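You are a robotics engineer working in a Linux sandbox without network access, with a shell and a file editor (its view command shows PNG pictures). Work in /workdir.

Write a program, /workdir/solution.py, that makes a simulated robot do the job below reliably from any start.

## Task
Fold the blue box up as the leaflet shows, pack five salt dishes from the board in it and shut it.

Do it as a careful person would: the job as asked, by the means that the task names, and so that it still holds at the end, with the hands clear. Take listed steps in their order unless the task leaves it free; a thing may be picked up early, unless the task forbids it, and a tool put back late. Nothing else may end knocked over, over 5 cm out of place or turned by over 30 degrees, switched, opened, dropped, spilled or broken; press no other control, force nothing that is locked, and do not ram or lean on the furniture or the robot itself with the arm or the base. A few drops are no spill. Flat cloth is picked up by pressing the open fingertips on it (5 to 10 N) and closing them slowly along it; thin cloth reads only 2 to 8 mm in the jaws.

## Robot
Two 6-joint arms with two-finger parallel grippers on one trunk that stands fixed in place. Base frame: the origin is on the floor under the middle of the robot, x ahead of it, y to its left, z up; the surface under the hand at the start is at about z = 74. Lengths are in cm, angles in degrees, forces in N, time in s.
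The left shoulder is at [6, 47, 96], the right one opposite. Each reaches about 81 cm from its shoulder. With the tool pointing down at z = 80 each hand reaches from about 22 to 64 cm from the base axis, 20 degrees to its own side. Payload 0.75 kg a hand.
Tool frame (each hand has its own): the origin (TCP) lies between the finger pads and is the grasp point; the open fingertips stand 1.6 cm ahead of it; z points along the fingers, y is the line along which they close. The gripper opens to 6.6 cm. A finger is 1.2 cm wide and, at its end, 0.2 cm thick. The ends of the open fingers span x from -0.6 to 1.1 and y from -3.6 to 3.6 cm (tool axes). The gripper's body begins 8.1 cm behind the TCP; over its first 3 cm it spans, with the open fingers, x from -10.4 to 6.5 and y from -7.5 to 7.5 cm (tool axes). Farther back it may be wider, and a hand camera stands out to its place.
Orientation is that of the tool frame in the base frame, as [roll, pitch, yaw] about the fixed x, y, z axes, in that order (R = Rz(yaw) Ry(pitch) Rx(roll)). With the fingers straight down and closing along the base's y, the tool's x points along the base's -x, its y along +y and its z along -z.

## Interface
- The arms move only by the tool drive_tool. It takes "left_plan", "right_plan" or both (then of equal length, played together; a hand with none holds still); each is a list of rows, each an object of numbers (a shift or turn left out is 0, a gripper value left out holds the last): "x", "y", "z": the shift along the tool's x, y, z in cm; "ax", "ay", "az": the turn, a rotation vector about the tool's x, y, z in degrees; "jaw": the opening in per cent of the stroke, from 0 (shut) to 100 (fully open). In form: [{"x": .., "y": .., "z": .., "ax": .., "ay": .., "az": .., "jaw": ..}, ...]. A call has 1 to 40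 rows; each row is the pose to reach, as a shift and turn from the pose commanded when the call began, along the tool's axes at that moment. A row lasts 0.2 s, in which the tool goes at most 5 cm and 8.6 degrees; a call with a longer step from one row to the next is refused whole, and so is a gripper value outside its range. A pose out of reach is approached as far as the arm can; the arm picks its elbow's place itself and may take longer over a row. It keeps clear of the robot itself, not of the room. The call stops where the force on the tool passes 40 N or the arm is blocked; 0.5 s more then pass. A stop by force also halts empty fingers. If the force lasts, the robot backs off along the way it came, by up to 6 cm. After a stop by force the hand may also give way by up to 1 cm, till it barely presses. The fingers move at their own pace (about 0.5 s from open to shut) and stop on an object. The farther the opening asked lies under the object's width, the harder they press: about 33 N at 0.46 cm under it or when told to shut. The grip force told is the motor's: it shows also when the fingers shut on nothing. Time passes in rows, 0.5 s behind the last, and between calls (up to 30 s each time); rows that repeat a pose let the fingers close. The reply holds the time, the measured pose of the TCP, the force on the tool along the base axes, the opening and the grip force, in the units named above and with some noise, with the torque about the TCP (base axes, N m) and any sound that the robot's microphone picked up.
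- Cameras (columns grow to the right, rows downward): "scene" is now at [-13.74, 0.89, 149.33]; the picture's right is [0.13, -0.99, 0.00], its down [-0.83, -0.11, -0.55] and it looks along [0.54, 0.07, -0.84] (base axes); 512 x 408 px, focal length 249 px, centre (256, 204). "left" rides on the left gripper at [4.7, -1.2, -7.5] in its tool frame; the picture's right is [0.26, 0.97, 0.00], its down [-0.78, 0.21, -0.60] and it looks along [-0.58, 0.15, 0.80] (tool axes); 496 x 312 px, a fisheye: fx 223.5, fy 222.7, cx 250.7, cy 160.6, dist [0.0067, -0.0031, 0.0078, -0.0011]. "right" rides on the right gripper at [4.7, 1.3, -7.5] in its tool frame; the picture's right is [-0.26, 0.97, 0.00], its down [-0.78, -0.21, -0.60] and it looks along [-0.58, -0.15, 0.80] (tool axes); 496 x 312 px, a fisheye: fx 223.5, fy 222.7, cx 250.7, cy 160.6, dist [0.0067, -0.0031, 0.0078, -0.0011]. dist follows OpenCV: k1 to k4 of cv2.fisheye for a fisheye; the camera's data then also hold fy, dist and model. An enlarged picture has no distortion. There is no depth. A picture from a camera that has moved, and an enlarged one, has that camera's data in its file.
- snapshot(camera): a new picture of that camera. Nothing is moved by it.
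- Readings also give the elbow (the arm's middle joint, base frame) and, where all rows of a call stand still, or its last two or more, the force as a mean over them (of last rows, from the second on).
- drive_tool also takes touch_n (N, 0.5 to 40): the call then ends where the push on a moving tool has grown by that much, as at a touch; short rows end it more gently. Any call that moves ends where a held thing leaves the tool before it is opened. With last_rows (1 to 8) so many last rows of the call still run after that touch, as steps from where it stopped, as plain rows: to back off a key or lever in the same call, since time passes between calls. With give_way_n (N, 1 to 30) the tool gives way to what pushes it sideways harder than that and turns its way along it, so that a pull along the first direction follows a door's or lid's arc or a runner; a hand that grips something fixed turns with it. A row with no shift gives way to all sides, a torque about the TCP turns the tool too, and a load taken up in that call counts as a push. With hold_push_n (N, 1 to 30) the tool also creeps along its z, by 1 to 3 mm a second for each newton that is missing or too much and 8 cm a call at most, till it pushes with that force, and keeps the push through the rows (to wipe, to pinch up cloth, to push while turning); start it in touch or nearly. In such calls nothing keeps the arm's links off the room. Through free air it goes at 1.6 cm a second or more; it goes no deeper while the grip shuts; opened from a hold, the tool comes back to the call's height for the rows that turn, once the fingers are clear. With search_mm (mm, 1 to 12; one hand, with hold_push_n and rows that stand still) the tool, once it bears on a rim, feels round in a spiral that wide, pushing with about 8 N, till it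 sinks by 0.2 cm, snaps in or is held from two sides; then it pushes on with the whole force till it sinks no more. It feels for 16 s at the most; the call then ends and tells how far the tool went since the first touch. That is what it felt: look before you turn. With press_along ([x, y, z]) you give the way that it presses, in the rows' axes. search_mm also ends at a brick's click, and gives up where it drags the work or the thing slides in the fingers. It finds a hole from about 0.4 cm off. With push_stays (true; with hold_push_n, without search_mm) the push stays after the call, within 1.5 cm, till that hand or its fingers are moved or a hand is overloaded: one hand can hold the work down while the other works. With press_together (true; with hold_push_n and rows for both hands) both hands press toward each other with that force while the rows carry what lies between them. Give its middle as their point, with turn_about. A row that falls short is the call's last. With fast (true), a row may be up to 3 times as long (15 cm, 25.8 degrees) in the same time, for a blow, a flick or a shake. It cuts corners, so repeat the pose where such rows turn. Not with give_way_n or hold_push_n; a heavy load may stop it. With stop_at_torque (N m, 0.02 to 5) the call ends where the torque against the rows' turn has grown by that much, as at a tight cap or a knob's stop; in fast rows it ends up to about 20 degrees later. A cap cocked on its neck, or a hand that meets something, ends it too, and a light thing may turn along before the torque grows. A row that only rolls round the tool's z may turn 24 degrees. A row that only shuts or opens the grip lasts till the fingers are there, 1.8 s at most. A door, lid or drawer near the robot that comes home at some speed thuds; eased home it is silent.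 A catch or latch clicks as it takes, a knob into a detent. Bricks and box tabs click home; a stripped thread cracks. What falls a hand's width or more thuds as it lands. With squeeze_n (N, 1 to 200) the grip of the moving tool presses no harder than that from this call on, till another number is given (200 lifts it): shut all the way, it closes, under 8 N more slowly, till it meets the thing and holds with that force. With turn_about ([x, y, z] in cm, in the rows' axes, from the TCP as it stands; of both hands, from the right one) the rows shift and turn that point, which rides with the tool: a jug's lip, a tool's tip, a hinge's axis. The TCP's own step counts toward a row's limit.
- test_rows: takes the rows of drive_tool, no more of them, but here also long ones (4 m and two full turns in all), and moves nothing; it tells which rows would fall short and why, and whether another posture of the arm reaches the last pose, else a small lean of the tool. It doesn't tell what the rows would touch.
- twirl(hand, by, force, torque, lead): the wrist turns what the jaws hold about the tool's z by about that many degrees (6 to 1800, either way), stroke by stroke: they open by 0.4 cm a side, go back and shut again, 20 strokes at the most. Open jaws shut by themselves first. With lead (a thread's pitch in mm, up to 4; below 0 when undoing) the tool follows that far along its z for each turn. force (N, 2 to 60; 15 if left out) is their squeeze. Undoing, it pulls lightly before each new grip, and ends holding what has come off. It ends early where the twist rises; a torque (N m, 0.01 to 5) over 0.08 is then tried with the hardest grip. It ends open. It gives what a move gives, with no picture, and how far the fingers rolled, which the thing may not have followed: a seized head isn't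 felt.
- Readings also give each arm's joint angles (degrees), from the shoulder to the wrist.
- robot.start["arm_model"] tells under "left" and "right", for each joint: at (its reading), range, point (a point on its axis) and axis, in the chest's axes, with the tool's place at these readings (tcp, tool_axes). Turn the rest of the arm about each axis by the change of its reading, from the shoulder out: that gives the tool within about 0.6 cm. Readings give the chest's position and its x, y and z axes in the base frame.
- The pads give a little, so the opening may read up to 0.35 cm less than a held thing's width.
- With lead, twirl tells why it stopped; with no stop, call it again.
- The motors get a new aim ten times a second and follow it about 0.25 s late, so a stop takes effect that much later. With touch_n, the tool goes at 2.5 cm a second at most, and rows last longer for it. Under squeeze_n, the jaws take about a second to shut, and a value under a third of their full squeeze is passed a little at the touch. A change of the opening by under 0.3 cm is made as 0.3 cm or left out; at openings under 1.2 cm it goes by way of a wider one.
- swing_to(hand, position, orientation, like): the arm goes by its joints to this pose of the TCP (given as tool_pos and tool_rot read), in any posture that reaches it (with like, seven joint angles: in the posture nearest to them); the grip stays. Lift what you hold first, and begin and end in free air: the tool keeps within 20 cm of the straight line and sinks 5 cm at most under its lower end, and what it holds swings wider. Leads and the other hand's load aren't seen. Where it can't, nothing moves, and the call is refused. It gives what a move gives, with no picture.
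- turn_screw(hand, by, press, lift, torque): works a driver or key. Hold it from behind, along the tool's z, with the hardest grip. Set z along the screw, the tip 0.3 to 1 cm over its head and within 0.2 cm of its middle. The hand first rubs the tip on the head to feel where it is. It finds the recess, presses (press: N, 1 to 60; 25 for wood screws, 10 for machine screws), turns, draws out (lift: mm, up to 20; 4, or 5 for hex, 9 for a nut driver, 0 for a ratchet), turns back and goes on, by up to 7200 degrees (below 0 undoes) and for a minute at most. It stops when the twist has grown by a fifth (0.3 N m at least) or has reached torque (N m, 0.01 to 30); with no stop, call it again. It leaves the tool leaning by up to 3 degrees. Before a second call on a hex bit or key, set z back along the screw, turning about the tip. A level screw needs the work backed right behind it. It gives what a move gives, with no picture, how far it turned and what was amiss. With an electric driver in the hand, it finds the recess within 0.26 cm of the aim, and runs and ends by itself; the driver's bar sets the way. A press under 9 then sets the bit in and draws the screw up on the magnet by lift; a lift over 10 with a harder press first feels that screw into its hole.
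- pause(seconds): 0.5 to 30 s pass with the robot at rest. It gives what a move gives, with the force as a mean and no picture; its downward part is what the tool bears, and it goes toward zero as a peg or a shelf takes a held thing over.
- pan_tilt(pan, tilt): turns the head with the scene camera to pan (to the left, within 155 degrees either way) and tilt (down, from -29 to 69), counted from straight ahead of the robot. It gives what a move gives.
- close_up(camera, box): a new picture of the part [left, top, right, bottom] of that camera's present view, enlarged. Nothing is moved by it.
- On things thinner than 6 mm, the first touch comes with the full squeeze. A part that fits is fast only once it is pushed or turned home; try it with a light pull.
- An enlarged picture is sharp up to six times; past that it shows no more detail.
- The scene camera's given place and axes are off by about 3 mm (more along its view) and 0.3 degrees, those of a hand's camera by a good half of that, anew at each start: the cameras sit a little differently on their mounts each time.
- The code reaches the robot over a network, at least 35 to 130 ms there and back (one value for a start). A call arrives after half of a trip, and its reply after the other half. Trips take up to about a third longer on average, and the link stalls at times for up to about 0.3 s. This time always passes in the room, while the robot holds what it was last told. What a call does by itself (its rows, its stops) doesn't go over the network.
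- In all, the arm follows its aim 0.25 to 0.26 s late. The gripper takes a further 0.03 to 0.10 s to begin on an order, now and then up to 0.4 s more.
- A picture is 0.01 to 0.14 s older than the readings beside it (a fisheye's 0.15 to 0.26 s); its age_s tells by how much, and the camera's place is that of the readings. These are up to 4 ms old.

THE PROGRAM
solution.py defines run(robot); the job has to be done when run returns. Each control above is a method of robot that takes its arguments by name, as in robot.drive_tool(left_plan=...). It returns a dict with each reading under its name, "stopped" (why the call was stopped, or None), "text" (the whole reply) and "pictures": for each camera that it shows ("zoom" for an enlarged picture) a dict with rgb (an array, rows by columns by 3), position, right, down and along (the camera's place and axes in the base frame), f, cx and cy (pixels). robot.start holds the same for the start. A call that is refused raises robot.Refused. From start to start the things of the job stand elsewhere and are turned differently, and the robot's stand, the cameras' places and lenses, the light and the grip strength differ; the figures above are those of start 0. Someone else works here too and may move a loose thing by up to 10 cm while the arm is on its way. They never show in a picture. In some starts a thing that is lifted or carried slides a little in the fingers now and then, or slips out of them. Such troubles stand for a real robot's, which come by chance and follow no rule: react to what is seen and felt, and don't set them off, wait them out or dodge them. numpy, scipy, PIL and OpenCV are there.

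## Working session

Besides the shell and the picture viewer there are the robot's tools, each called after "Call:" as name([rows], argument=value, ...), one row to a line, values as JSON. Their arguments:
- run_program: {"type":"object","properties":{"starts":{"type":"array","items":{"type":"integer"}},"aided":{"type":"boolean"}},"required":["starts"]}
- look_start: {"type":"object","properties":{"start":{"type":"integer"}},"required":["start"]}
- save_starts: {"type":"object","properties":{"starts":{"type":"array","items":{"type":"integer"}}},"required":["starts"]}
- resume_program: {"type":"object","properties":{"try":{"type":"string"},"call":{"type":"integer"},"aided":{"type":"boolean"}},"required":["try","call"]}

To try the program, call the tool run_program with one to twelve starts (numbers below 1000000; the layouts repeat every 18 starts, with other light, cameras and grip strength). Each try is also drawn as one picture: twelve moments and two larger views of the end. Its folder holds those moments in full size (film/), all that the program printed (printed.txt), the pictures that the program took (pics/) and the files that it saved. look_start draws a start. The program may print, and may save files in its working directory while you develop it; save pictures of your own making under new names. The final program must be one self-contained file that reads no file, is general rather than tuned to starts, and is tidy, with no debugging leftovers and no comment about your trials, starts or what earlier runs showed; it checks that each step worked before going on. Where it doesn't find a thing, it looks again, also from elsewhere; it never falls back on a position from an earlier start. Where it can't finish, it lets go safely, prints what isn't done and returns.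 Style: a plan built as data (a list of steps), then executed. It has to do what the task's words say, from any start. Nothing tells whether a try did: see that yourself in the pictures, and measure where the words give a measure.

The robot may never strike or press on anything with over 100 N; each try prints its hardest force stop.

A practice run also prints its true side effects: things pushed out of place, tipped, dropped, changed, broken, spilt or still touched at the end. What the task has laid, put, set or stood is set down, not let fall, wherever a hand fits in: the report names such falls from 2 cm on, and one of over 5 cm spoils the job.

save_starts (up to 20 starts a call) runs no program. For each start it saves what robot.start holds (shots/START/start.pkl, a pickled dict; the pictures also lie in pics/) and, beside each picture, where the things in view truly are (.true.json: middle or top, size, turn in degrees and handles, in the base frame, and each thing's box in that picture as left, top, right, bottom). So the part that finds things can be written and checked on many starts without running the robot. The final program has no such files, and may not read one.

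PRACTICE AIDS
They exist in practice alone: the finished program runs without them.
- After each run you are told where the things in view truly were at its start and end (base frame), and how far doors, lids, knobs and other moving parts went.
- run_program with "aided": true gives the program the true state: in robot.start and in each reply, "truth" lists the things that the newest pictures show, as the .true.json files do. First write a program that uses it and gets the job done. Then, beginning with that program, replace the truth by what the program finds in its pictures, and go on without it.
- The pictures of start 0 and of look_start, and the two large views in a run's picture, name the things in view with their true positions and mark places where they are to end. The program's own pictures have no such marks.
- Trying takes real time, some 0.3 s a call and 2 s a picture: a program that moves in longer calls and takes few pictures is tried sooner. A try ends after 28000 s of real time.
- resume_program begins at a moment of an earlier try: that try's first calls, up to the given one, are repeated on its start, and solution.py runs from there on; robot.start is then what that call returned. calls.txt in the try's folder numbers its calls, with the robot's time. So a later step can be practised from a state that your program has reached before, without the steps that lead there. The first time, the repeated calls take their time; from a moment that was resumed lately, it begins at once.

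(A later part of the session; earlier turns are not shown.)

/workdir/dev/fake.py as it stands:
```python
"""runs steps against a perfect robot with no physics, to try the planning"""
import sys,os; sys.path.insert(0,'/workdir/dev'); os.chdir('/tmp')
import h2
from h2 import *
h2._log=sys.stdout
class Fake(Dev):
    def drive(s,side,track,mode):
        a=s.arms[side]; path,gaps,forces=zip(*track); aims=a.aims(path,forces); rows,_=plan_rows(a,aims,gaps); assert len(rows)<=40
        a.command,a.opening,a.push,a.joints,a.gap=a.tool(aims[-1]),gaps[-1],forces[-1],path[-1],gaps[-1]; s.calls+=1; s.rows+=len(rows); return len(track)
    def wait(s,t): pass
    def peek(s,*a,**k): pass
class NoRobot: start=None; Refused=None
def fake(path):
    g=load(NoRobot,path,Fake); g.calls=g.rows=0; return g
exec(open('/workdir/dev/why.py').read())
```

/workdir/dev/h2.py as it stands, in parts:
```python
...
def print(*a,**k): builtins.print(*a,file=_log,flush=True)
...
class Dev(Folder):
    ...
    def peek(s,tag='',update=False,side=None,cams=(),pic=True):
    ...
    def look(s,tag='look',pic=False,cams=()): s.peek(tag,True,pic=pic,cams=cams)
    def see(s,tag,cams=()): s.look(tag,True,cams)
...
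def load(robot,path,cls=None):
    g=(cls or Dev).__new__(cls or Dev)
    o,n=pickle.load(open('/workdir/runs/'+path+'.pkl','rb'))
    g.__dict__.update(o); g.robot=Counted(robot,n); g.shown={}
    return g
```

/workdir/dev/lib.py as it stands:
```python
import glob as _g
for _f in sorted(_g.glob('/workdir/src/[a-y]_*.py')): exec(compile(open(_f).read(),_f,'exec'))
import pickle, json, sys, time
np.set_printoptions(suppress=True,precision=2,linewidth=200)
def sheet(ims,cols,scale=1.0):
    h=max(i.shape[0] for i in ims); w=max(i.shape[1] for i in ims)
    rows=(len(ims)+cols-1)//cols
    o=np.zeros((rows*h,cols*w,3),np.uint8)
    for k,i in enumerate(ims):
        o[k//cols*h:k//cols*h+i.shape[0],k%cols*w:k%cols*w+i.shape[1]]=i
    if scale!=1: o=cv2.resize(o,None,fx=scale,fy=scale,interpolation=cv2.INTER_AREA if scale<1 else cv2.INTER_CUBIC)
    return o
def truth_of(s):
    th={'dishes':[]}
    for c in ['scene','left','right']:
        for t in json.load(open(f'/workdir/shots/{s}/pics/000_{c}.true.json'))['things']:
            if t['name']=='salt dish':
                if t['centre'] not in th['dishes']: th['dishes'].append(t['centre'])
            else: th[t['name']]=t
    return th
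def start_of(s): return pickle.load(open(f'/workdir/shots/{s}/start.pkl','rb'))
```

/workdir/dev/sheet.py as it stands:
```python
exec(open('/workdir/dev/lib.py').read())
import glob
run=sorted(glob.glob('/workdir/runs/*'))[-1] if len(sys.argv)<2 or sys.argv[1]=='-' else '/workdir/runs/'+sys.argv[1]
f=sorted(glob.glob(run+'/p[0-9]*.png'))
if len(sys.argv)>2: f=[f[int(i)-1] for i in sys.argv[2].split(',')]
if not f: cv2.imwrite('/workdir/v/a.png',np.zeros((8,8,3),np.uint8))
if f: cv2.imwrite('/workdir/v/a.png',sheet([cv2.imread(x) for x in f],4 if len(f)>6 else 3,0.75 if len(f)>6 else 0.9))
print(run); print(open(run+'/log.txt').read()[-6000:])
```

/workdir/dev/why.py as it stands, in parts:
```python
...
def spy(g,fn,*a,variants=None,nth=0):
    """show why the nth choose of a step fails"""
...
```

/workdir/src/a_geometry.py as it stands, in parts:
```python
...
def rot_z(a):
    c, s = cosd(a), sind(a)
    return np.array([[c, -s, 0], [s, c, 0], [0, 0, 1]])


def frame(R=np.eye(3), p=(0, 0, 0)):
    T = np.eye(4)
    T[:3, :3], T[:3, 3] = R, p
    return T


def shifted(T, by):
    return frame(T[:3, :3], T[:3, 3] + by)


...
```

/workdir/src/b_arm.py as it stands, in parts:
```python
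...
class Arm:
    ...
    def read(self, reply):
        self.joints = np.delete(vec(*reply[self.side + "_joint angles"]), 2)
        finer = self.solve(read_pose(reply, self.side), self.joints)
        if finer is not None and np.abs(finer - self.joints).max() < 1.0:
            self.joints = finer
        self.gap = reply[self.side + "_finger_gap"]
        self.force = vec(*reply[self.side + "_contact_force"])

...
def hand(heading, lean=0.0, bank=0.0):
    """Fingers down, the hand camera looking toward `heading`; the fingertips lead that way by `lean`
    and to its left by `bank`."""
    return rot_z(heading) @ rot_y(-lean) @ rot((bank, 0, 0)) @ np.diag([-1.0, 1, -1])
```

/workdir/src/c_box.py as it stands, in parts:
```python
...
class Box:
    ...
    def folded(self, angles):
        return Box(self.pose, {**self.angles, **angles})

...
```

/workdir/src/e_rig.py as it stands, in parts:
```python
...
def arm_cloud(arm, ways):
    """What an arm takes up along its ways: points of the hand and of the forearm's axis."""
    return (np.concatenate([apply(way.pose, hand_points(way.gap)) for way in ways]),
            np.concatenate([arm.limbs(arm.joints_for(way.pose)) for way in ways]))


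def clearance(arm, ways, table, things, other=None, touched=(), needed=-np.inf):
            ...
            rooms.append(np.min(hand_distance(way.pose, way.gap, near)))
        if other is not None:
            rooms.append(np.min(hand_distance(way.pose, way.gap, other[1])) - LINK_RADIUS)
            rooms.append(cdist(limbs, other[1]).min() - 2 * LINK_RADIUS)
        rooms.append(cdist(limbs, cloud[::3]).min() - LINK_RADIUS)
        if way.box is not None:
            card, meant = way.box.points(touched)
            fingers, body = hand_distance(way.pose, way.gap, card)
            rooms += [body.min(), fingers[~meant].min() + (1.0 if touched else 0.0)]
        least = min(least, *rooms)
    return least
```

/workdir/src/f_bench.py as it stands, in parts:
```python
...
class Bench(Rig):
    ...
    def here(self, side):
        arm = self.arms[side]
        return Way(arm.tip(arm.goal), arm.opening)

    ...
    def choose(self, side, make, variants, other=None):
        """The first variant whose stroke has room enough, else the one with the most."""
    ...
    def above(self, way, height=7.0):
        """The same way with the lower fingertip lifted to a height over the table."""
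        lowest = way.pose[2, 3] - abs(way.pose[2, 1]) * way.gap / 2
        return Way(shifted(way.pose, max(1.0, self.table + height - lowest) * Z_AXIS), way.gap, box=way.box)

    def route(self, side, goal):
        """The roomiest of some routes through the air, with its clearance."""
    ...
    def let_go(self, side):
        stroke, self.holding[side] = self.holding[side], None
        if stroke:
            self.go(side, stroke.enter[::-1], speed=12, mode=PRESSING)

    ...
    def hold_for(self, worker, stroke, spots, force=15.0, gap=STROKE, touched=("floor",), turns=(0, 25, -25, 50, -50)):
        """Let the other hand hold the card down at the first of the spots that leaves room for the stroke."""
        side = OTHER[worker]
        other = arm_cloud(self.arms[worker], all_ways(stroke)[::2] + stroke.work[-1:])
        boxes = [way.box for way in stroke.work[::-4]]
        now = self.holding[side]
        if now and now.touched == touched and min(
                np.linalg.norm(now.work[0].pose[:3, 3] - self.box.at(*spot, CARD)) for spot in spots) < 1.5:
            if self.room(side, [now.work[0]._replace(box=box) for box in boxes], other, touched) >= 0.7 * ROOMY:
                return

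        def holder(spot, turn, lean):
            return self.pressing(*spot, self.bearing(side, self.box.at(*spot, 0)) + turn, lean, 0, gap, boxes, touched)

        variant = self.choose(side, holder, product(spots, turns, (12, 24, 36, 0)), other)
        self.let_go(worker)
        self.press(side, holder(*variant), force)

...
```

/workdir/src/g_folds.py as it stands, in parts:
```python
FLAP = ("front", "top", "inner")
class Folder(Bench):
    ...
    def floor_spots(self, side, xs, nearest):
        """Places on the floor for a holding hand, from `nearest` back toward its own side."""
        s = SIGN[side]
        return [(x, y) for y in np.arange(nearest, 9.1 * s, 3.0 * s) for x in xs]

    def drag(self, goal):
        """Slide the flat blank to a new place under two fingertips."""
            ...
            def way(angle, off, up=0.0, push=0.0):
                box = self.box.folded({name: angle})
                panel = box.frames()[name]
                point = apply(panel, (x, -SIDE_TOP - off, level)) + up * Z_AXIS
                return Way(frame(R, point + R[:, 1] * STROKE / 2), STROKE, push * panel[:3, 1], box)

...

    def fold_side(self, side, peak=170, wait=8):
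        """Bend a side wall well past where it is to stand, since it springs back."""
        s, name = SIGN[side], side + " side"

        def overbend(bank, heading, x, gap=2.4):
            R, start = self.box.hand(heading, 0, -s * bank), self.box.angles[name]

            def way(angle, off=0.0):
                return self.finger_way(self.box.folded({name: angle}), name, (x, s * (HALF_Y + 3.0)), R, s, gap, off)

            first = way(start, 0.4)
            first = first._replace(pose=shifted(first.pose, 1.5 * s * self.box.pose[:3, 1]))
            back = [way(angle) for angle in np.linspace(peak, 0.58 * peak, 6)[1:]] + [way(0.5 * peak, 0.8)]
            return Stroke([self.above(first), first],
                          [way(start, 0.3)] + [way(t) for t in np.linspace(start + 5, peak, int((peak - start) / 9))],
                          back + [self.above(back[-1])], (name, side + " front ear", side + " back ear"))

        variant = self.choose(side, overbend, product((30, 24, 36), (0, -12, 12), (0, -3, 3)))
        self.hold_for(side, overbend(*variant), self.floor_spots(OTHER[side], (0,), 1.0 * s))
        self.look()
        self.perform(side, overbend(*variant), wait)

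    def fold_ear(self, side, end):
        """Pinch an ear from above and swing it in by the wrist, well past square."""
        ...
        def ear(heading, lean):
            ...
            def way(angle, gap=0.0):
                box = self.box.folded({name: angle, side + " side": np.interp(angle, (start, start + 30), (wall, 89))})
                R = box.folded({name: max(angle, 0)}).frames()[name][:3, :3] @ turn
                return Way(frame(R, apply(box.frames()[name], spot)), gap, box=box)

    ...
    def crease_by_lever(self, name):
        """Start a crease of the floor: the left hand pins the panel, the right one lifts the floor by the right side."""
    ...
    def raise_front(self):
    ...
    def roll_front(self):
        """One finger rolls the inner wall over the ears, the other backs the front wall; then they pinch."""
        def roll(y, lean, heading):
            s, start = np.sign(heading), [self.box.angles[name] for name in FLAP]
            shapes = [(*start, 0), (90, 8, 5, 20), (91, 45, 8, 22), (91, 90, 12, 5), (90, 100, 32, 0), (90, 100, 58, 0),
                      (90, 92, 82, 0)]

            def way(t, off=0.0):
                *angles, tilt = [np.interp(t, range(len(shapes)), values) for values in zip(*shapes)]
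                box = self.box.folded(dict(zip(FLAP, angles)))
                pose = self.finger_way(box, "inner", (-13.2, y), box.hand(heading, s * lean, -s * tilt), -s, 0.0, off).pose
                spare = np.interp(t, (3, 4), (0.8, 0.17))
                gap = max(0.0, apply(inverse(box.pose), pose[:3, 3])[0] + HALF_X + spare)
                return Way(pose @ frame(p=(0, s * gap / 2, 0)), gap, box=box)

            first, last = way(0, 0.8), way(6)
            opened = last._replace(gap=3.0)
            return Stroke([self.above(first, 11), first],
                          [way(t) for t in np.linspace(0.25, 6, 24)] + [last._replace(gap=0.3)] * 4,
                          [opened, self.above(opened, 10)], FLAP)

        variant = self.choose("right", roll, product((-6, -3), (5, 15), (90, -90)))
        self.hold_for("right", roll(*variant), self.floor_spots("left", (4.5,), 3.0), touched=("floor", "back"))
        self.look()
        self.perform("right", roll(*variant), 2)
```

```bash
cd /workdir; python3 dev/sheet.py
```

```text
/workdir/runs/054_start8
[252] down 0.3 [36.5, -17.5] 4 tilt 0 | front=91 top=59 inner=120 ls=87 lfe=90 lbe=84 rs=89 rfe=90 tip [-6.1  -6.21  1.2 ] F [-5. -5. 19.] gap 0.84
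[]
[254] down 0.6 [36.5, -17.5] 4 tilt 0 |  tip [-6.1  -6.14  0.9 ] F [-6. -6. 25.] gap 0.82
[]
[256] down 0.8 [36.5, -17.5] 4 tilt 0 |  tip [-6.08 -6.13  0.77] F [-7. -7. 33.] gap 0.82
[]
[259] open [36.3, -17.5] 3 tilt 0 | front=85 top=45 inner=97 tip [-5.62 -5.88  2.08] F [-3. -2. -8.] gap 2.94
[262] up [36.5, -17.6] 4 tilt 0 | front=52 top=32 inner=70 ls=86 lfe=86 rfe=88
```

```bash
cd /workdir; cat > dev/x1.py <<'E'
def job(g):
    g.box=g.box.folded({'front':90,'top':60,'inner':120}); 
    g.look('now')
    h=g.here('right'); g.go('right',[Way(h.pose,1.0)],mode=PRESSING,dwell=1)
    other=arm_cloud(g.arms['right'],[h])
    def ridge(y,heading,lean,bank):
        pose=frame(g.box.hand(heading,lean,bank),g.box.at(-5.7,y,4.45))
        down=Way(pose,0.0,box=g.box)
        return Stroke([g.above(down,9),g.above(down,5.4)],[down],[],FLAP+('left front ear',))
    v=g.choose('left',ridge,product((8,10),(0,-20,-40),(0,12,24),(-12,-24,0)),other)
    g.let_go('left'); s=ridge(*v)
    g.go('left',g.route('left',s.enter[0])[1],speed=14); g.go('left',s.enter[1:],settle=2); g.peek('over',side='left')
    for f in (8,16,24,30):
        g.go('left',[Way(shifted(s.work[0].pose,-0.01*f*Z_AXIS),0.0,-f*Z_AXIS)],speed=2,mode=PRESSING,dwell=2); g.peek('press %d'%f,side='left')
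    g.go('left',s.enter[::-1],mode=PRESSING); g.peek('off',side='right')
    g.go('right',[Way(h.pose,3.0)],mode=PRESSING); g.peek('open',side='right')
    g.go('right',[g.above(Way(h.pose,3.0),10)]); g.see('up',('right',))
E
cat > solution.py <<'E'
import sys; sys.path.insert(0,'/workdir/dev')
from h2 import *
exec(open('/workdir/dev/x1.py').read())
def run(robot):
    g=load(robot,'053_start8/c250'); g.focus=(-4,0,2); g.mag=5
    job(g)
E
python3 -c "
exec(open('/workdir/dev/fake.py').read()); g=fake('053_start8/c250'); exec(open('/workdir/dev/x1.py').read()); job(g)"
```

```text
   left ridge 1.3 [  8 -40  24 -24]
```

Call:
resume_program(try="053_start8", call=250, aided=true)

```text
start 8: the program ran to its end; ended at 500 s after 26 calls; force stops 0; side effects: gift box front is still touched; gift box roll is still touched; gift box inner is still touched; picture: runs/055_start8/film.png
truly, at the start (base frame, cm): blue box middle [35.4, -13.8, 74.1], turned -86.0 degrees; salt dish middle [46.4, 22.6, 76.4], turned -100.0 degrees; blue box inside top [35.6, -13.8, 74.3], turned -86.0 degrees; salt dish middle [33.2, 17.3, 76.4], turned -100.0 degrees; salt dish middle [38.5, 24.0, 76.4], turned -100.0 degrees; salt dish middle [41.1, 15.8, 76.4], turned -100.0 degrees; salt dish middle [30.6, 25.5, 76.4], turned -100.0 degrees; board middle [37.8, 20.3, 74.6], turned -100.0 degrees; blue box left side middle [34.2, 1.3, 74.1], turned to 0.0 degrees (shut 90.0, open 0.0); blue box left back ear middle [42.3, 1.9, 74.1], turned to 0.0 degrees (shut 90.0, open 0.0); blue box left front ear middle [26.0, 0.6, 74.1], turned to 0.0 degrees (shut 90.0, open 0.0); blue box back wall middle [43.5, -13.1, 74.1], turned to -0.0 degrees (shut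 90.0, open 0.0); blue box front wall middle [27.3, -14.4, 74.1], turned to -0.0 degrees (shut 90.0, open 0.0); blue box wall top middle [25.0, -14.6, 74.1], turned to -0.0 degrees (shut 90.0, open 0.0); blue box inner wall middle [22.8, -14.8, 74.1], turned to 0.0 degrees (shut 90.0, open 0.0); blue box left lid wing middle [50.3, 1.6, 74.1], turned to 0.0 degrees (shut 90.0, open 0.0)
truly, at the end (base frame, cm): blue box middle [35.8, -18.5, 79.9], turned -89.0 degrees; salt dish middle [46.4, 22.6, 76.4], turned -100.0 degrees; blue box inside top [36.0, -18.5, 80.1], turned -89.0 degrees; salt dish middle [33.2, 17.3, 76.4], turned -100.0 degrees; salt dish middle [38.5, 24.0, 76.4], turned -100.0 degrees; salt dish middle [41.1, 15.8, 76.4], turned -100.0 degrees; salt dish middle [30.6, 25.5, 76.4], turned -100.0 degrees; blue box right front ear middle [30.4, -28.4, 85.1], turned to 89.1 degrees (shut 90.0, open 0.0); blue box inner wall middle [31.5, -17.7, 83.6], turned to 95.2 degrees (shut 90.0, open 0.0); blue box wall top middle [30.1, -17.4, 84.8], turned to 42.2 degrees (shut 90.0, open 0.0); blue box front wall middle [29.8, -17.9, 82.6], turned to 83.8 degrees (shut 90.0, open 0.0); blue box right side middle [36.2, -30.8, 85.0], turned to 89.9 degrees (shut 90.0, open 0.0); blue box left side middle [35.9, -5.2, 78.7], turned to 87.3 degrees (shut 90.0, open 0.0); blue box right back ear middle [42.2, -28.8, 83.7], turned to 85.1 degrees (shut 90.0, open 0.0); blue box left back ear middle [42.0, -7.4, 78.5], turned to 83.6 degrees (shut 90.0, open 0.0); blue box back wall middle [43.9, -18.7, 78.9], turned to 1.1 degrees (shut 90.0, open 0.0)
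truly, parts that move: blue box left side turns from 90 (shut) to 0 (open) degrees: 0 at the start, 0 to 87.3 on the way, 87.3 at the end; blue box left back ear turns from 90 (shut) to 0 (open) degrees: 0 at the start, 0 to 83.7 on the way, 83.6 at the end; blue box left front ear turns from 90 (shut) to 0 (open) degrees: 0 at the start, 0 to 0 on the way, 0 at the end; blue box back wall turns from 90 (shut) to 0 (open) degrees: -0 at the start, -0 to 1.1 on the way, 1.1 at the end; blue box front wall turns from 90 (shut) to 0 (open) degrees: -0 at the start, -0 to 90.7 on the way, 83.8 at the end; blue box wall top turns from 90 (shut) to 0 (open) degrees: -0 at the start, -0 to 58.3 on the way, 42.2 at the end; blue box inner wall turns from 90 (shut) to 0 (open) degrees: 0 at the start, 0 to 122.7 on the way, 95.2 at the end; blue box left lid wing turns from 90 (shut) to 0 (open) degrees: 0 at the start, 0 to 1.2 on the way, 1.2 at the end
```

```bash
cd /workdir; python3 dev/sheet.py
```

```text
/workdir/runs/055_start8
[251] now [36.5, -17.5] 4 tilt 0 | front=91 top=58 inner=121 ls=87 lbe=84 rs=89 rfe=90
   left ridge 1.4 [  8 -40  24 -24]
NOTE 254 stopped in row 11 (right hand): the held thing left the tool; the commanded pose is now th []
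NOTE 255 stopped in row 3 (right hand): the held thing left the tool; the commanded pose is now the []
[259] over [36.7, -17.1] 5 tilt 0 | top=54 inner=123 rbe=85 tip [-5.67  8.04  5.53] F [ 6. -8. -8.] gap 0.00
[261] press 8 [36.7, -17.1] 5 tilt 0 | top=57 inner=115 tip [-6.13  8.27  4.16] F [ 1. -2. 13.] gap 0.00
NOTE 262 stopped in row 4 (right hand): the held thing left the tool; the commanded pose is now the []
[265] press 16 [36.5, -17.2] 4 tilt 0 | inner=117 tip [-6.43  8.34  3.97] F [-2.  0. 19.] gap 0.00
[267] press 24 [36.5, -17.2] 4 tilt 0 |  tip [-6.9   8.74  3.05] F [-1. -5. 19.] gap 0.00
[269] press 30 [36.5, -17.2] 3 tilt 0 |  tip [-7.43  9.38  2.36] F [  5. -18.  11.] gap 0.00
[271] off [36.8, -17.4] 1 tilt 0 |  tip [-5.71 -5.89  1.79] F [ 4.  3. -5.] gap 1.13
[273] open [36.3, -17.5] 0 tilt 0 | front=86 top=43 inner=102 tip [-5.53 -5.99  1.59] F [-8. -6.  9.] gap 3.07
[276] up [35.8, -18.5] 1 tilt 16 | front=84 inner=95
```

View /workdir/v/a.png

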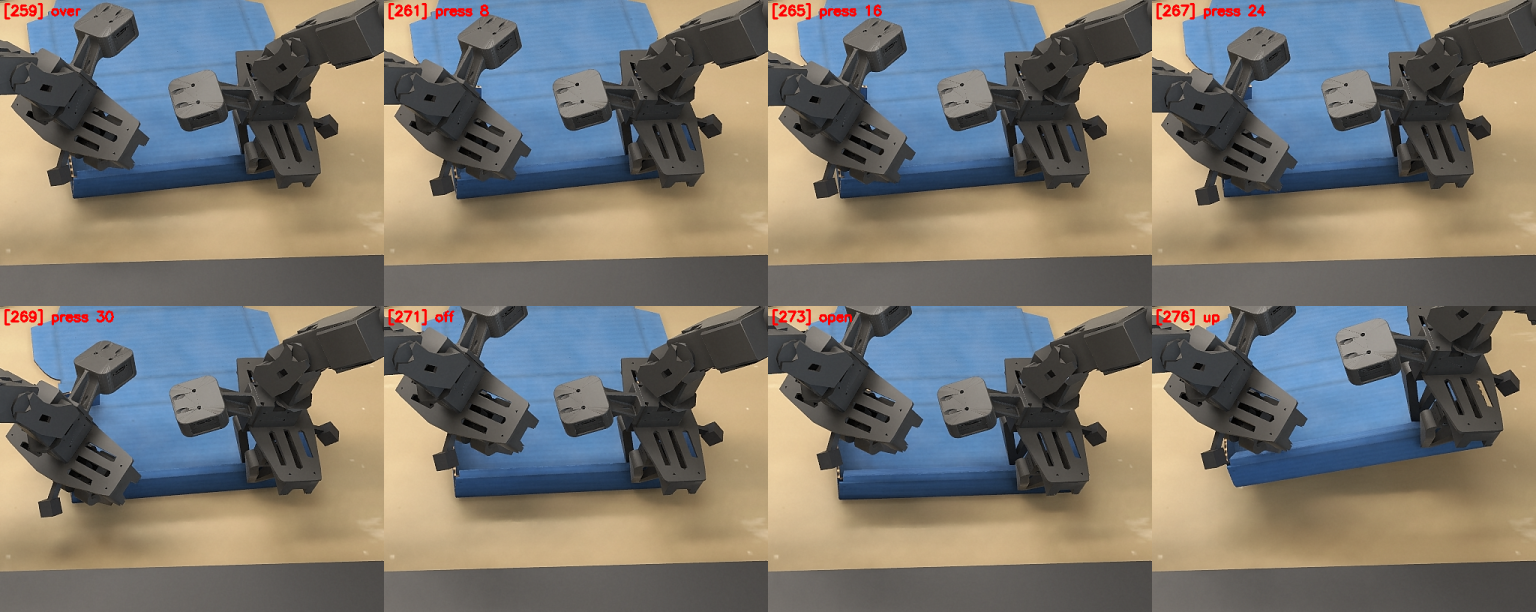

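```bash
cd /workdir; cat runs/052_start8/log.txt; cat runs/052_start8/solution.py; python3 - <<'E'
import json
for t in json.load(open('/workdir/shots/8/pics/000_scene.true.json'))['things']:
    if 'box' in t['name']: print({k:v for k,v in t.items() if k not in('box',)})
E
```

```text
[35] look [35.4, -13.8] 4 tilt 0 | 
   right slide 1.5 [0 0]
[42] dragged [35.2, -19.0] 5 tilt 0 | 
   right edge 1.5 [45  0  0]
   left holder 1.5 [ 0.  5.  0. 36.]
[48] look [35.1, -18.9] 5 tilt 0 | 
[66] held [35.1, -18.6] 5 tilt 0 | rs=38 tip [ -0.2  -13.38   4.98] F [  9. -11.  -5.] gap 6.59
[68] peeled [35.1, -18.6] 5 tilt 0 | rs=17
   right overbend 1.5 [30  0  0]
[69] look [35.1, -18.6] 5 tilt 0 | 
[75] held [35.1, -18.6] 5 tilt 0 | rs=98 tip [  0.14 -11.77   3.65] F [-7. -6.  5.] gap 2.42
[77] right [35.1, -18.6] 5 tilt 0 | rs=54
   right lever 1.5 [50  0]
   left pin 1.5 [ 2.  14.4  0.  12.   0. ]
[83] look [35.1, -18.6] 5 tilt 0 | 
[90] held [34.6, -14.0] 5 tilt 49 | back=11 ls=46 lw=13 tip [ 2.68 -3.66 21.48] F [-11.  -9.  -3.] gap 0.21
[96] levered [34.5, -18.6] 7 tilt 0 | ls=21 rs=53
   left overbend 1.5 [30  0  0]
   right holder 1.5 [ 0.  1. 25. 36.]
[101] look [34.6, -18.6] 7 tilt 0 | 
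NOTE 105 stopped in row 18 (left hand): the force on the tool passed its limit at 40 N (the reading []
NOTE 107 stopped in row 6 (left hand): the force on the tool passed its limit at 40 N (the readings []
[111] held [34.8, -19.0] 6 tilt 0 | ls=149 lfe=-39 lbe=-39 tip [0.19 9.12 2.28] F [-6. 18. 11.] gap 2.46
[114] left [34.8, -19.0] 6 tilt 0 | ls=88 lfe=-19 lbe=-19
   right overbend 1.5 [30  0  0]
   left holder 1.4 [ 0.  8.  0. 24.]
[121] look [34.5, -19.2] 6 tilt 0 | 
NOTE 125 stopped in row 14 (right hand): the force on the tool passed its limit at 40 N (the readin []
[129] held [34.6, -18.9] 7 tilt 0 | rs=159 rfe=-73 rbe=-73 tip [ 0.39 -9.37  1.79] F [-10.  -7.  16.] gap 2.35
[131] right [34.6, -18.9] 7 tilt 0 | rs=94 rfe=-40 rbe=-40
   right ear 1.5 [0 0]
[134] look [34.6, -18.9] 7 tilt 0 | 
[141] held [33.8, -19.7] 11 tilt 0 | rs=90 rbe=145 tip [  3.12 -11.7    2.38] F [ 9.  5. -7.] gap 0.19
[144] ear [33.8, -19.8] 12 tilt 0 | rbe=86
   right ear 1.2 [0 0]
[145] look [33.8, -19.8] 12 tilt 0 | 
[152] held [34.2, -19.8] 10 tilt 0 | rfe=148 tip [ -3.21 -11.62   2.38] F [-7. -2.  8.] gap 0.21
[155] ear [34.1, -19.9] 10 tilt 0 | rfe=88
   right ear 1.5 [180   0]
[156] look [34.1, -19.9] 10 tilt 0 | 
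[164] held [32.3, -19.3] 2 tilt 1 | lbe=142 tip [ 3.28 11.71  2.43] F [-7. -9.  1.] gap 0.21
[167] ear [32.2, -19.5] 2 tilt 0 | lbe=84
   right ear 0.9 [0 0]
[168] look [32.2, -19.5] 2 tilt 0 | 
[175] held [32.9, -19.0] 5 tilt 0 | lfe=146 tip [-3.29 11.7   2.33] F [ -8. -12.   3.] gap 0.21
[178] ear [32.9, -19.0] 5 tilt 0 | lfe=87
import sys; sys.path.insert(0,'/workdir/dev')
from h2 import *
def run(robot):
    g=load(robot,'007_start8/caln'); g.look()
    g.drag(frame(rot_z(5),(35,-20,g.table))); g.see('dragged')
    g.peel_side(); g.look('peeled')
    g.fold_side('right',105,3); g.look('right')
    g.crease_by_lever('left side'); g.look('levered',cams=('left',))
    g.fold_side('left'); g.see('left',('left',))
    g.fold_side('right'); g.see('right')
    for side in ('right','left'):
        for end in ('back','front'):
            g.fold_ear(side,end); g.see('ear',('right',))
{'name': 'blue box', 'centre': [35.4, -13.8, 74.1], 'size': [26.3, 12.3, 0.3], 'yaw': -86.0, 'tilt': 0, 'foot_top_z': [74.0, 74.3]}
{'name': 'blue box inside', 'top': [35.6, -13.8, 74.3], 'size': [23.6, 8.6], 'yaw': -86.0}
{'name': 'blue box left side', 'centre': [34.2, 1.3, 74.1], 'moves': 'turns', 'axis': [1.0, 0.08, 0.0], 'pivot': [34.4, -0.7, 74.1], 'now': 0.0, 'shut_open': [90.0, 0.0]}
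{'name': 'blue box left back ear', 'centre': [42.3, 1.9, 74.1], 'handles': [[43.9, 1.2, 74.1]], 'moves': 'turns', 'axis': [0.08, -1.0, 0.0], 'pivot': [40.0, 1.8, 74.1], 'now': 0.0, 'shut_open': [90.0, 0.0]}
{'name': 'blue box left front ear', 'centre': [26.0, 0.6, 74.1], 'handles': [[24.3, -0.3, 74.1]], 'moves': 'turns', 'axis': [-0.08, 1.0, 0.0], 'pivot': [28.4, 0.9, 74.1], 'now': 0.0, 'shut_open': [90.0, 0.0]}
{'name': 'blue box back wall', 'centre': [43.5, -13.1, 74.1], 'moves': 'turns', 'axis': [0.08, -1.0, 0.0], 'pivot': [41.6, -13.3, 74.1], 'now': -0.0, 'shut_open': [90.0, 0.0]}
{'name': 'blue box front wall', 'centre': [27.3, -14.4, 74.1], 'moves': 'turns', 'axis': [-0.08, 1.0, 0.0], 'pivot': [29.3, -14.2, 74.1], 'now': -0.0, 'shut_open': [90.0, 0.0]}
{'name': 'blue box wall top', 'centre': [25.0, -14.6, 74.1], 'moves': 'turns', 'axis': [-0.08, 1.0, 0.0], 'pivot': [25.4, -14.5, 74.1], 'now': -0.0, 'shut_open': [90.0, 0.0]}
{'name': 'blue box inner wall', 'centre': [22.8, -14.8, 74.1], 'handles': [[21.7, -14.8, 74.1]], 'moves': 'turns', 'axis': [-0.08, 1.0, 0.0], 'pivot': [24.7, -14.6, 74.1], 'now': 0.0, 'shut_open': [90.0, 0.0]}
{'name': 'blue box left lid wing', 'centre': [50.3, 1.6, 74.1], 'handles': [[51.0, 2.5, 74.1]], 'moves': 'turns', 'axis': [1.0, 0.08, 0.0], 'pivot': [50.1, 0.1, 74.1], 'now': 0.0, 'shut_open': [90.0, 0.0]}
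```

```bash
cd /workdir; python3 - <<'E'
import re
def sub(f,a,b,n=1):
    s=open(f).read(); assert s.count(a)>=1,(f,a); open(f,'w').write(s.replace(a,b) if n==0 else s.replace(a,b,n))
sub('src/e_rig.py','''            rooms += [body.min(), fingers[~meant].min() + (1.0 if touched else 0.0)]''','''            rooms += [body.min(), fingers[~meant].min() + (0.0 if not touched else 0.2 if "floor" == touched[0] else 1.0)]''')
sub('src/g_folds.py','''                          [way(start, 0.3)] + [way(t) for t in np.linspace(start + 5, peak, int((peak - start) / 9))],''','''                          [way(start, 0.3)] + [way(t) for t in np.r_[start + 5:min(peak, 120):9, 120:peak:2, peak]],''')
sub('src/g_folds.py','(wall, 89)','(wall, 90.5)')
sub('src/g_folds.py','product((-6, -3), (5, 15), (90, -90))','product((-8.5, -6), (5, 15), (90, -90))')
sub('src/g_folds.py','peak=170','peak=174')
E
cat > dev/x1.py <<'E'
def job(g):
    g.fold_side('left'); g.see('left',('left',))
    g.fold_side('right'); g.see('right')
    for side in ('right','left'):
        for end in ('back','front'):
            g.fold_ear(side,end); g.look('ear',cams=('right',))
    g.drag(frame(rot_z(5),(36.5,-18,g.table))); g.look('dragged')
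    g.crease_by_lever('front'); g.look('levered',cams=('right',))
    g.raise_front(); g.see('raised',('right',)); g.every=3
    g.roll_front(); g.see('rolled',('right',))
E
cat > solution.py <<'E'
import sys; sys.path.insert(0,'/workdir/dev')
from h2 import *
exec(open('/workdir/dev/x1.py').read())
def run(robot):
    g=load(robot,'052_start8/c96')
    job(g)
E
python3 -c "
exec(open('/workdir/dev/fake.py').read()); g=fake('052_start8/c96'); g.fold_side('left'); g.box=g.box.folded({'left side':90});g.fold_side('right')
g=fake('053_start8/c205'); g.raise_front(); g.box=g.box.folded({'front':48}); g.roll_front()"
```

```text
   left overbend 1.4 [30  0  0]
   right holder 1.5 [ 0.  1. 25. 36.]
   right overbend 1.4 [30  0  0]
   left holder 1.3 [  0.   8. -25.  24.]
   right under_flap 1.5 [-12.4  30.   10.  -12. ]
   left holder 1.2 [  4.5   6.  -25.   36. ]
   right roll 1.2 [-6  5 90]
   left holder 0.6 [  4.5   9.  -25.   24. ]
```

```bash
cd /workdir; python3 -c "
exec(open('/workdir/dev/fake.py').read())
g=fake('053_start8/c218'); spy(g,g.roll_front,variants=[(-8.5,5,90),(-8.5,15,90),(-8.5,-10,90),(-6,5,-90),(-6,15,-90)])
g=fake('053_start8/c218'); spy(g,g.roll_front,variants=[((4.5,6),-25,36),((4.5,6),0,36),((4.5,6),25,36),((4.5,6),50,36),((4.5,6),50,24)],nth=1)
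" | awk '/variant/{n=0} {n++; if(n<5) print}'
```

```text
variant (-8.5, 5, 90)
26 [ 35.  19. 127.  10.  32. -62.] {'fing': 0.9}
27 [ 35.  19. 127.  10.  32. -62.] {'fing': 0.9}
28 [ 35.  19. 127.  10.  32. -62.] {'fing': 0.9}
variant (-8.5, 15, 90)
1 [ 38.   8. 146.  38.  22. -86.] {'plate': 0.9}
5 [ 38.   2. 145.   3.   9. -50.] {'ease': -0.1}
6 [ 38.   3. 144.   1.   8. -48.] {'ease': -0.4}
variant (-8.5, -10, 90)
1 [ 53.  15. 133.  -8.  41. -29.] {'plate': 0.7}
26 [ 43.  24. 120. -10.  44. -39.] {'fing': 0.9}
27 [ 43.  24. 120. -10.  44. -39.] {'fing': 0.9}
variant (-6, 5, -90)
8 [ 47.   8. 137. -35.  20. 172.] {'ease': 0.1}
9 [ 47.  10. 137. -39.  19. 175.] {'ease': -1.3}
variant (-6, 15, -90)
1 [ 42.  10. 144.  38.  20.  98.] {'plate': 0.1}
5 [ 42.   4. 142.  -7.  10. 143.] {'ease': 0.0}
6 [ 42.   5. 142. -10.   9. 146.] {'ease': -0.2}
variant ((4.5, 6), -25, 36)
7 [ 54.  63.  51.  28.  38. -50.] {'body': -0.1, 'fing': 1.0}
variant ((4.5, 6), 0, 36)
0 [59. 53. 58. -1. 33. -1.] {'other': 0.2}
1 [59. 58. 58. -1. 27. -1.] {'body': 0.8}
2 [59. 60. 58. -1. 27. -1.] {'body': 0.2, 'fing': 1.0}
variant ((4.5, 6), 25, 36)
0 [ 65.  56.  51. -27.  43.  43.] {'other': -1.3}
1 [ 65.  62.  51. -29.  39.  47.] {'other': 0.4, 'body': 0.8, 'fing': 0.7}
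2 [ 65.  63.  51. -30.  38.  47.] {'body': -0.0, 'fing': 0.6}
variant ((4.5, 6), 50, 36)
0 no IK
1 no IK
2 no IK
variant ((4.5, 6), 50, 24)
0 no IK
1 no IK
2 no IK
```

```bash
cd /workdir; python3 - <<'E'
def sub(f,a,b,n=1):
    s=open(f).read(); assert s.count(a)>=1,(f,a); open(f,'w').write(s.replace(a,b) if n==0 else s.replace(a,b,n))
sub('src/g_folds.py','product((-8.5, -6), (5, 15), (90, -90))','product((-8.0, -6), (5, 15), (90, -90))')
sub('src/g_folds.py','np.arange(nearest, 9.1 * s, 3.0 * s)','np.arange(nearest, 9.1 * s, 1.5 * s)')
sub('src/f_bench.py','(12, 24, 36, 0)), other)','(12, 24, 30, 36, 0)), other)')
E
python3 -c "
exec(open('/workdir/dev/fake.py').read()); 
g=fake('053_start8/c205'); g.raise_front(); g.box=g.box.folded({'front':48}); g.roll_front()"
```

```text
   right under_flap 1.5 [-12.4  30.   10.  -12. ]
   left holder 1.2 [  4.5   6.  -25.   36. ]
   right roll 1.2 [-6  5 90]
   left holder 0.7 [  4.5   9.  -25.   30. ]
```

```bash
cd /workdir; python3 -c "
exec(open('/workdir/dev/fake.py').read())
g=fake('053_start8/c218'); spy(g,g.roll_front,variants=[(-8,5,90),(-8,10,90),(-8,0,90)])
g=fake('053_start8/c218'); spy(g,g.roll_front,variants=[((4.5,7.5),-25,30),((4.5,7.5),0,30),((4.5,7.5),-25,24),((4.5,7.5),-50,30),((4.5,6),-25,30)],nth=1)
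" | awk '/variant/{n=0} {n++; if(n<6) print}'
```

```text
variant (-8, 5, 90)
26 [ 36.  20. 127.  10.  32. -61.] {'fing': 0.9}
27 [ 36.  20. 127.  10.  32. -61.] {'fing': 0.9}
28 [ 36.  20. 127.  10.  32. -61.] {'fing': 0.9}
29 [ 36.  20. 127.  10.  32. -61.] {'fing': 0.9}
variant (-8, 10, 90)
7 [ 42.   5. 141. -26.  13. -20.] {'ease': 0.8}
8 [ 42.   6. 141. -30.  12. -16.] {'ease': 0.6}
9 [ 42.   7. 141. -36.  11. -10.] {'ease': 0.3}
10 [ 40.   9. 139. -11.  13. -37.] {'ease': 0.9}
variant (-8, 0, 90)
26 [ 38.  21. 124.   2.  36. -51.] {'fing': 0.9}
27 [ 38.  21. 124.   2.  36. -51.] {'fing': 0.9}
28 [ 38.  21. 124.   2.  36. -51.] {'fing': 0.9}
29 [ 38.  21. 124.   2.  36. -51.] {'fing': 0.9}
variant ((4.5, 7.5), -25, 30)
7 [ 54.  63.  49.  20.  43. -43.] {'body': 0.8}
variant ((4.5, 7.5), 0, 30)
0 [59. 53. 55. -1. 42. -1.] {'other': 0.4}
7 [59. 60. 55. -1. 35. -1.] {'body': 0.1, 'fing': -0.0}
8 [59. 60. 55. -1. 35. -1.] {'body': -0.1}
variant ((4.5, 7.5), -25, 24)
0 [ 55.  62.  35.  11.  62. -34.] {'ease': -0.2}
1 [ 55.  67.  37.  12.  56. -35.] {'ease': -0.0}
2 [ 55.  68.  37.  12.  55. -36.] {'ease': -0.1}
3 [ 55.  68.  37.  12.  55. -36.] {'ease': -0.1}
variant ((4.5, 7.5), -50, 30)
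0 no IK
1 [ 51.  77.  18.  25.  70. -65.] {'ease': -3.3}
2 [ 51.  78.  17.  26.  70. -65.] {'ease': -3.9}
3 [ 51.  78.  17.  26.  70. -65.] {'ease': -3.9}
variant ((4.5, 6), -25, 30)
0 [ 55.  61.  40.  16.  54. -38.] {'ease': 0.2}
1 [ 55.  66.  41.  18.  49. -40.] {'ease': 0.3}
2 [ 55.  67.  40.  18.  48. -41.] {'ease': 0.2}
3 [ 55.  67.  40.  18.  48. -41.] {'ease': 0.2}
```

```bash
cd /workdir; python3 - <<'E'
def sub(f,a,b,n=1):
    s=open(f).read(); assert s.count(a)>=1,(f,a); open(f,'w').write(s.replace(a,b) if n==0 else s.replace(a,b,n))
sub('src/g_folds.py','[opened, self.above(opened, 10)], FLAP)','[opened, self.above(opened, 10)], FLAP + ("right front ear",))')
E
python3 -c "
exec(open('/workdir/dev/fake.py').read()); 
g=fake('053_start8/c205'); g.raise_front(); g.box=g.box.folded({'front':48}); g.roll_front()"
```

```text
   right under_flap 1.5 [-12.4  30.   10.  -12. ]
   left holder 1.2 [  4.5   6.  -25.   36. ]
   right roll 1.2 [-8.  5. 90.]
   left holder 0.7 [  4.5   9.  -25.   30. ]
```

Call:
resume_program(try="052_start8", call=96, aided=true)

```text
start 8: the program crashed; ended at 274 s after 48 calls; force stops 0; side effects: none; picture: runs/056_start8/film.png
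truly, at the start (base frame, cm): blue box middle [35.4, -13.8, 74.1], turned -86.0 degrees; salt dish middle [46.4, 22.6, 76.4], turned -100.0 degrees; blue box inside top [35.6, -13.8, 74.3], turned -86.0 degrees; salt dish middle [33.2, 17.3, 76.4], turned -100.0 degrees; salt dish middle [38.5, 24.0, 76.4], turned -100.0 degrees; salt dish middle [41.1, 15.8, 76.4], turned -100.0 degrees; salt dish middle [30.6, 25.5, 76.4], turned -100.0 degrees; board middle [37.8, 20.3, 74.6], turned -100.0 degrees; blue box left side middle [34.2, 1.3, 74.1], turned to 0.0 degrees (shut 90.0, open 0.0); blue box left back ear middle [42.3, 1.9, 74.1], turned to 0.0 degrees (shut 90.0, open 0.0); blue box left front ear middle [26.0, 0.6, 74.1], turned to 0.0 degrees (shut 90.0, open 0.0); blue box back wall middle [43.5, -13.1, 74.1], turned to -0.0 degrees (shut 90.0, open 0.0); blue box front wall middle [27.3, -14.4, 74.1], turned to -0.0 degrees (shut 90.0, open 0.0); blue box wall top middle [25.0, -14.6, 74.1], turned to -0.0 degrees (shut 90.0, open 0.0); blue box inner wall middle [22.8, -14.8, 74.1], turned to 0.0 degrees (shut 90.0, open 0.0); blue box left lid wing middle [50.3, 1.6, 74.1], turned to 0.0 degrees (shut 90.0, open 0.0)
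truly, at the end (base frame, cm): blue box middle [29.4, -20.7, 74.1], turned -84.0 degrees; salt dish middle [46.4, 22.6, 76.4], turned -100.0 degrees; blue box inside top [29.6, -20.6, 74.3], turned -84.0 degrees; salt dish middle [33.2, 17.3, 76.4], turned -100.0 degrees; salt dish middle [38.5, 24.0, 76.4], turned -100.0 degrees; salt dish middle [41.1, 15.8, 76.4], turned -100.0 degrees; salt dish middle [30.6, 25.5, 76.4], turned -100.0 degrees; blue box right front ear middle [23.5, -36.2, 76.1], turned to -43.5 degrees (shut 90.0, open 0.0); blue box right side middle [30.8, -33.7, 76.1], turned to 90.2 degrees (shut 90.0, open 0.0); blue box front wall middle [21.3, -21.6, 74.2], turned to 1.0 degrees (shut 90.0, open 0.0); blue box wall top middle [19.0, -21.8, 74.2], turned to -0.0 degrees (shut 90.0, open 0.0); blue box inner wall middle [16.8, -22.0, 74.3], turned to -0.0 degrees (shut 90.0, open 0.0); blue box right back ear middle [38.8, -33.5, 76.1], turned to -17.6 degrees (shut 90.0, open 0.0); board middle [37.8, 20.3, 74.6], turned -100.0 degrees; blue box back wall middle [37.5, -19.8, 74.2], turned to 0.0 degrees (shut 90.0, open 0.0); blue box right lid wing middle [46.8, -33.0, 74.2], turned to 0.1 degrees (shut 90.0, open 0.0)
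truly, parts that move: blue box left side turns from 90 (shut) to 0 (open) degrees: 0 at the start, -0.1 to 160.4 on the way, 95.4 at the end; blue box left back ear turns from 90 (shut) to 0 (open) degrees: 0 at the start, -78.2 to 0.9 on the way, -44.3 at the end; blue box left front ear turns from 90 (shut) to 0 (open) degrees: 0 at the start, -78.3 to 0.3 on the way, -44.3 at the end; blue box back wall turns from 90 (shut) to 0 (open) degrees: -0 at the start, -0 to 11 on the way, 0 at the end; blue box front wall turns from 90 (shut) to 0 (open) degrees: -0 at the start, -0 to 1 on the way, 1 at the end; blue box wall top turns from 90 (shut) to 0 (open) degrees: -0 at the start, -0 to -0 on the way, -0 at the end; blue box inner wall turns from 90 (shut) to 0 (open) degrees: 0 at the start, 0 to 0 on the way, -0 at the end; blue box left lid wing turns from 90 (shut) to 0 (open) degrees: 0 at the start, 0 to 13.3 on the way, 1.4 at the end
Traceback (most recent call last):
  File "solution.py", line 6, in run
    job(g)
    ~~~^^^
  File "<string>", line 6, in job
  File "/workdir/src/g_folds.py", line 109, in fold_ear
    self.perform("right", ear(*variant), 7)
    ~~~~~~~~~~~~^^^^^^^^^^^^^^^^^^^^^^^^^^^
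  File "/workdir/dev/h2.py", line 57, in perform
    if not g.every: return super().perform(side,stroke,wait,speed)
                           ~~~~~~~~~~~~~~~^^^^^^^^^^^^^^^^^^^^^^^^
  File "/workdir/src/f_bench.py", line 147, in perform
    self.go(side, stroke.enter[1:], settle=1)
    ~~~~~~~^^^^^^^^^^^^^^^^^^^^^^^^^^^^^^^^^^
  File "/workdir/src/e_rig.py", line 106, in go
    self.play(side, track + track[-1:] * dwell, mode)
    ~~~~~~~~~^^^^^^^^^^^^^^^^^^^^^^^^^^^^^^^^^^^^^^^^
  File "/workdir/src/e_rig.py", line 75, in play
    done = self.drive(side, track[:34], mode)
  File "/workdir/src/e_rig.py", line 69, in drive
    raise Blocked(f"the {side} hand cannot reach its way")
h2.Blocked: the right hand cannot reach its way
```

```bash
cd /workdir; python3 dev/sheet.py
```

```text
/workdir/runs/056_start8
   left overbend 1.4 [30  0  0]
   right holder 1.5 [ 0.  1. 25. 30.]
[101] look [34.6, -18.5] 7 tilt 0 | ls=21 rs=53
[108] held [34.8, -18.6] 7 tilt 0 | ls=160 lfe=-78 lbe=-78 tip [0.37 9.21 1.77] F [-9. 22. 17.] gap 2.52
[111] left [34.8, -18.6] 7 tilt 0 | ls=96 lfe=-44 lbe=-44
   right overbend 1.4 [30  0  0]
   left holder 1.1 [  0.   5. -25.  30.]
[117] look [34.5, -18.9] 7 tilt 0 | 
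[124] held [34.5, -18.7] 7 tilt 0 | rs=161 rfe=-79 rbe=-79 tip [ 0.57 -9.2   1.77] F [-1. -8. 25.] gap 2.23
[126] right [34.5, -18.7] 7 tilt 0 | rs=96 rfe=-45 rbe=-45
   right ear 1.5 [0 0]
[129] look [34.4, -18.6] 7 tilt 0 | 
NOTE 133 stopped in row 23 (right hand): the held thing left the tool; the commanded pose is now th []
[138] held [29.4, -20.7] 6 tilt 0 | rs=90 rbe=-18 tip [  3.51 -11.94   2.46] F [ 8.  4. -6.] gap 0.00
[141] ear [29.4, -20.7] 6 tilt 0 | 
   right ear 0.1 [180   0]
[142] look [29.4, -20.7] 6 tilt 0 | 
NOTE 144  ["right hand out of reach, approached as far as the arm can: row 3 (row 3: the arm would meet the robot's body; short by 0.6 cm and 0.0 degrees)"]
```

```bash
cd /workdir; ls runs/056_start8/film; cat runs/056_start8/calls.txt | tail -20; python3 dev/sheet.py >/dev/null
```

```text
00_59s.png
01_69s.png
02_86s.png
03_97s.png
04_109s.png
05_123s.png
06_147s.png
07_167s.png
08_188s.png
09_216s.png
10_244s.png
11_274s.png
125 227.9 s drive_tool
126 227.9 s close_up
127 229.9 s drive_tool
128 234.1 s drive_tool
129 234.2 s close_up
130 236.6 s drive_tool
131 237.9 s drive_tool
132 238.6 s drive_tool
133 244.1 s drive_tool
134 245.2 s drive_tool
135 252.6 s drive_tool
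136 253.9 s drive_tool
137 261.5 s pause
138 261.5 s close_up
139 266.7 s drive_tool
140 266.7 s close_up
141 266.8 s snapshot
142 266.9 s close_up
143 272.7 s drive_tool
144 273.8 s drive_tool
```

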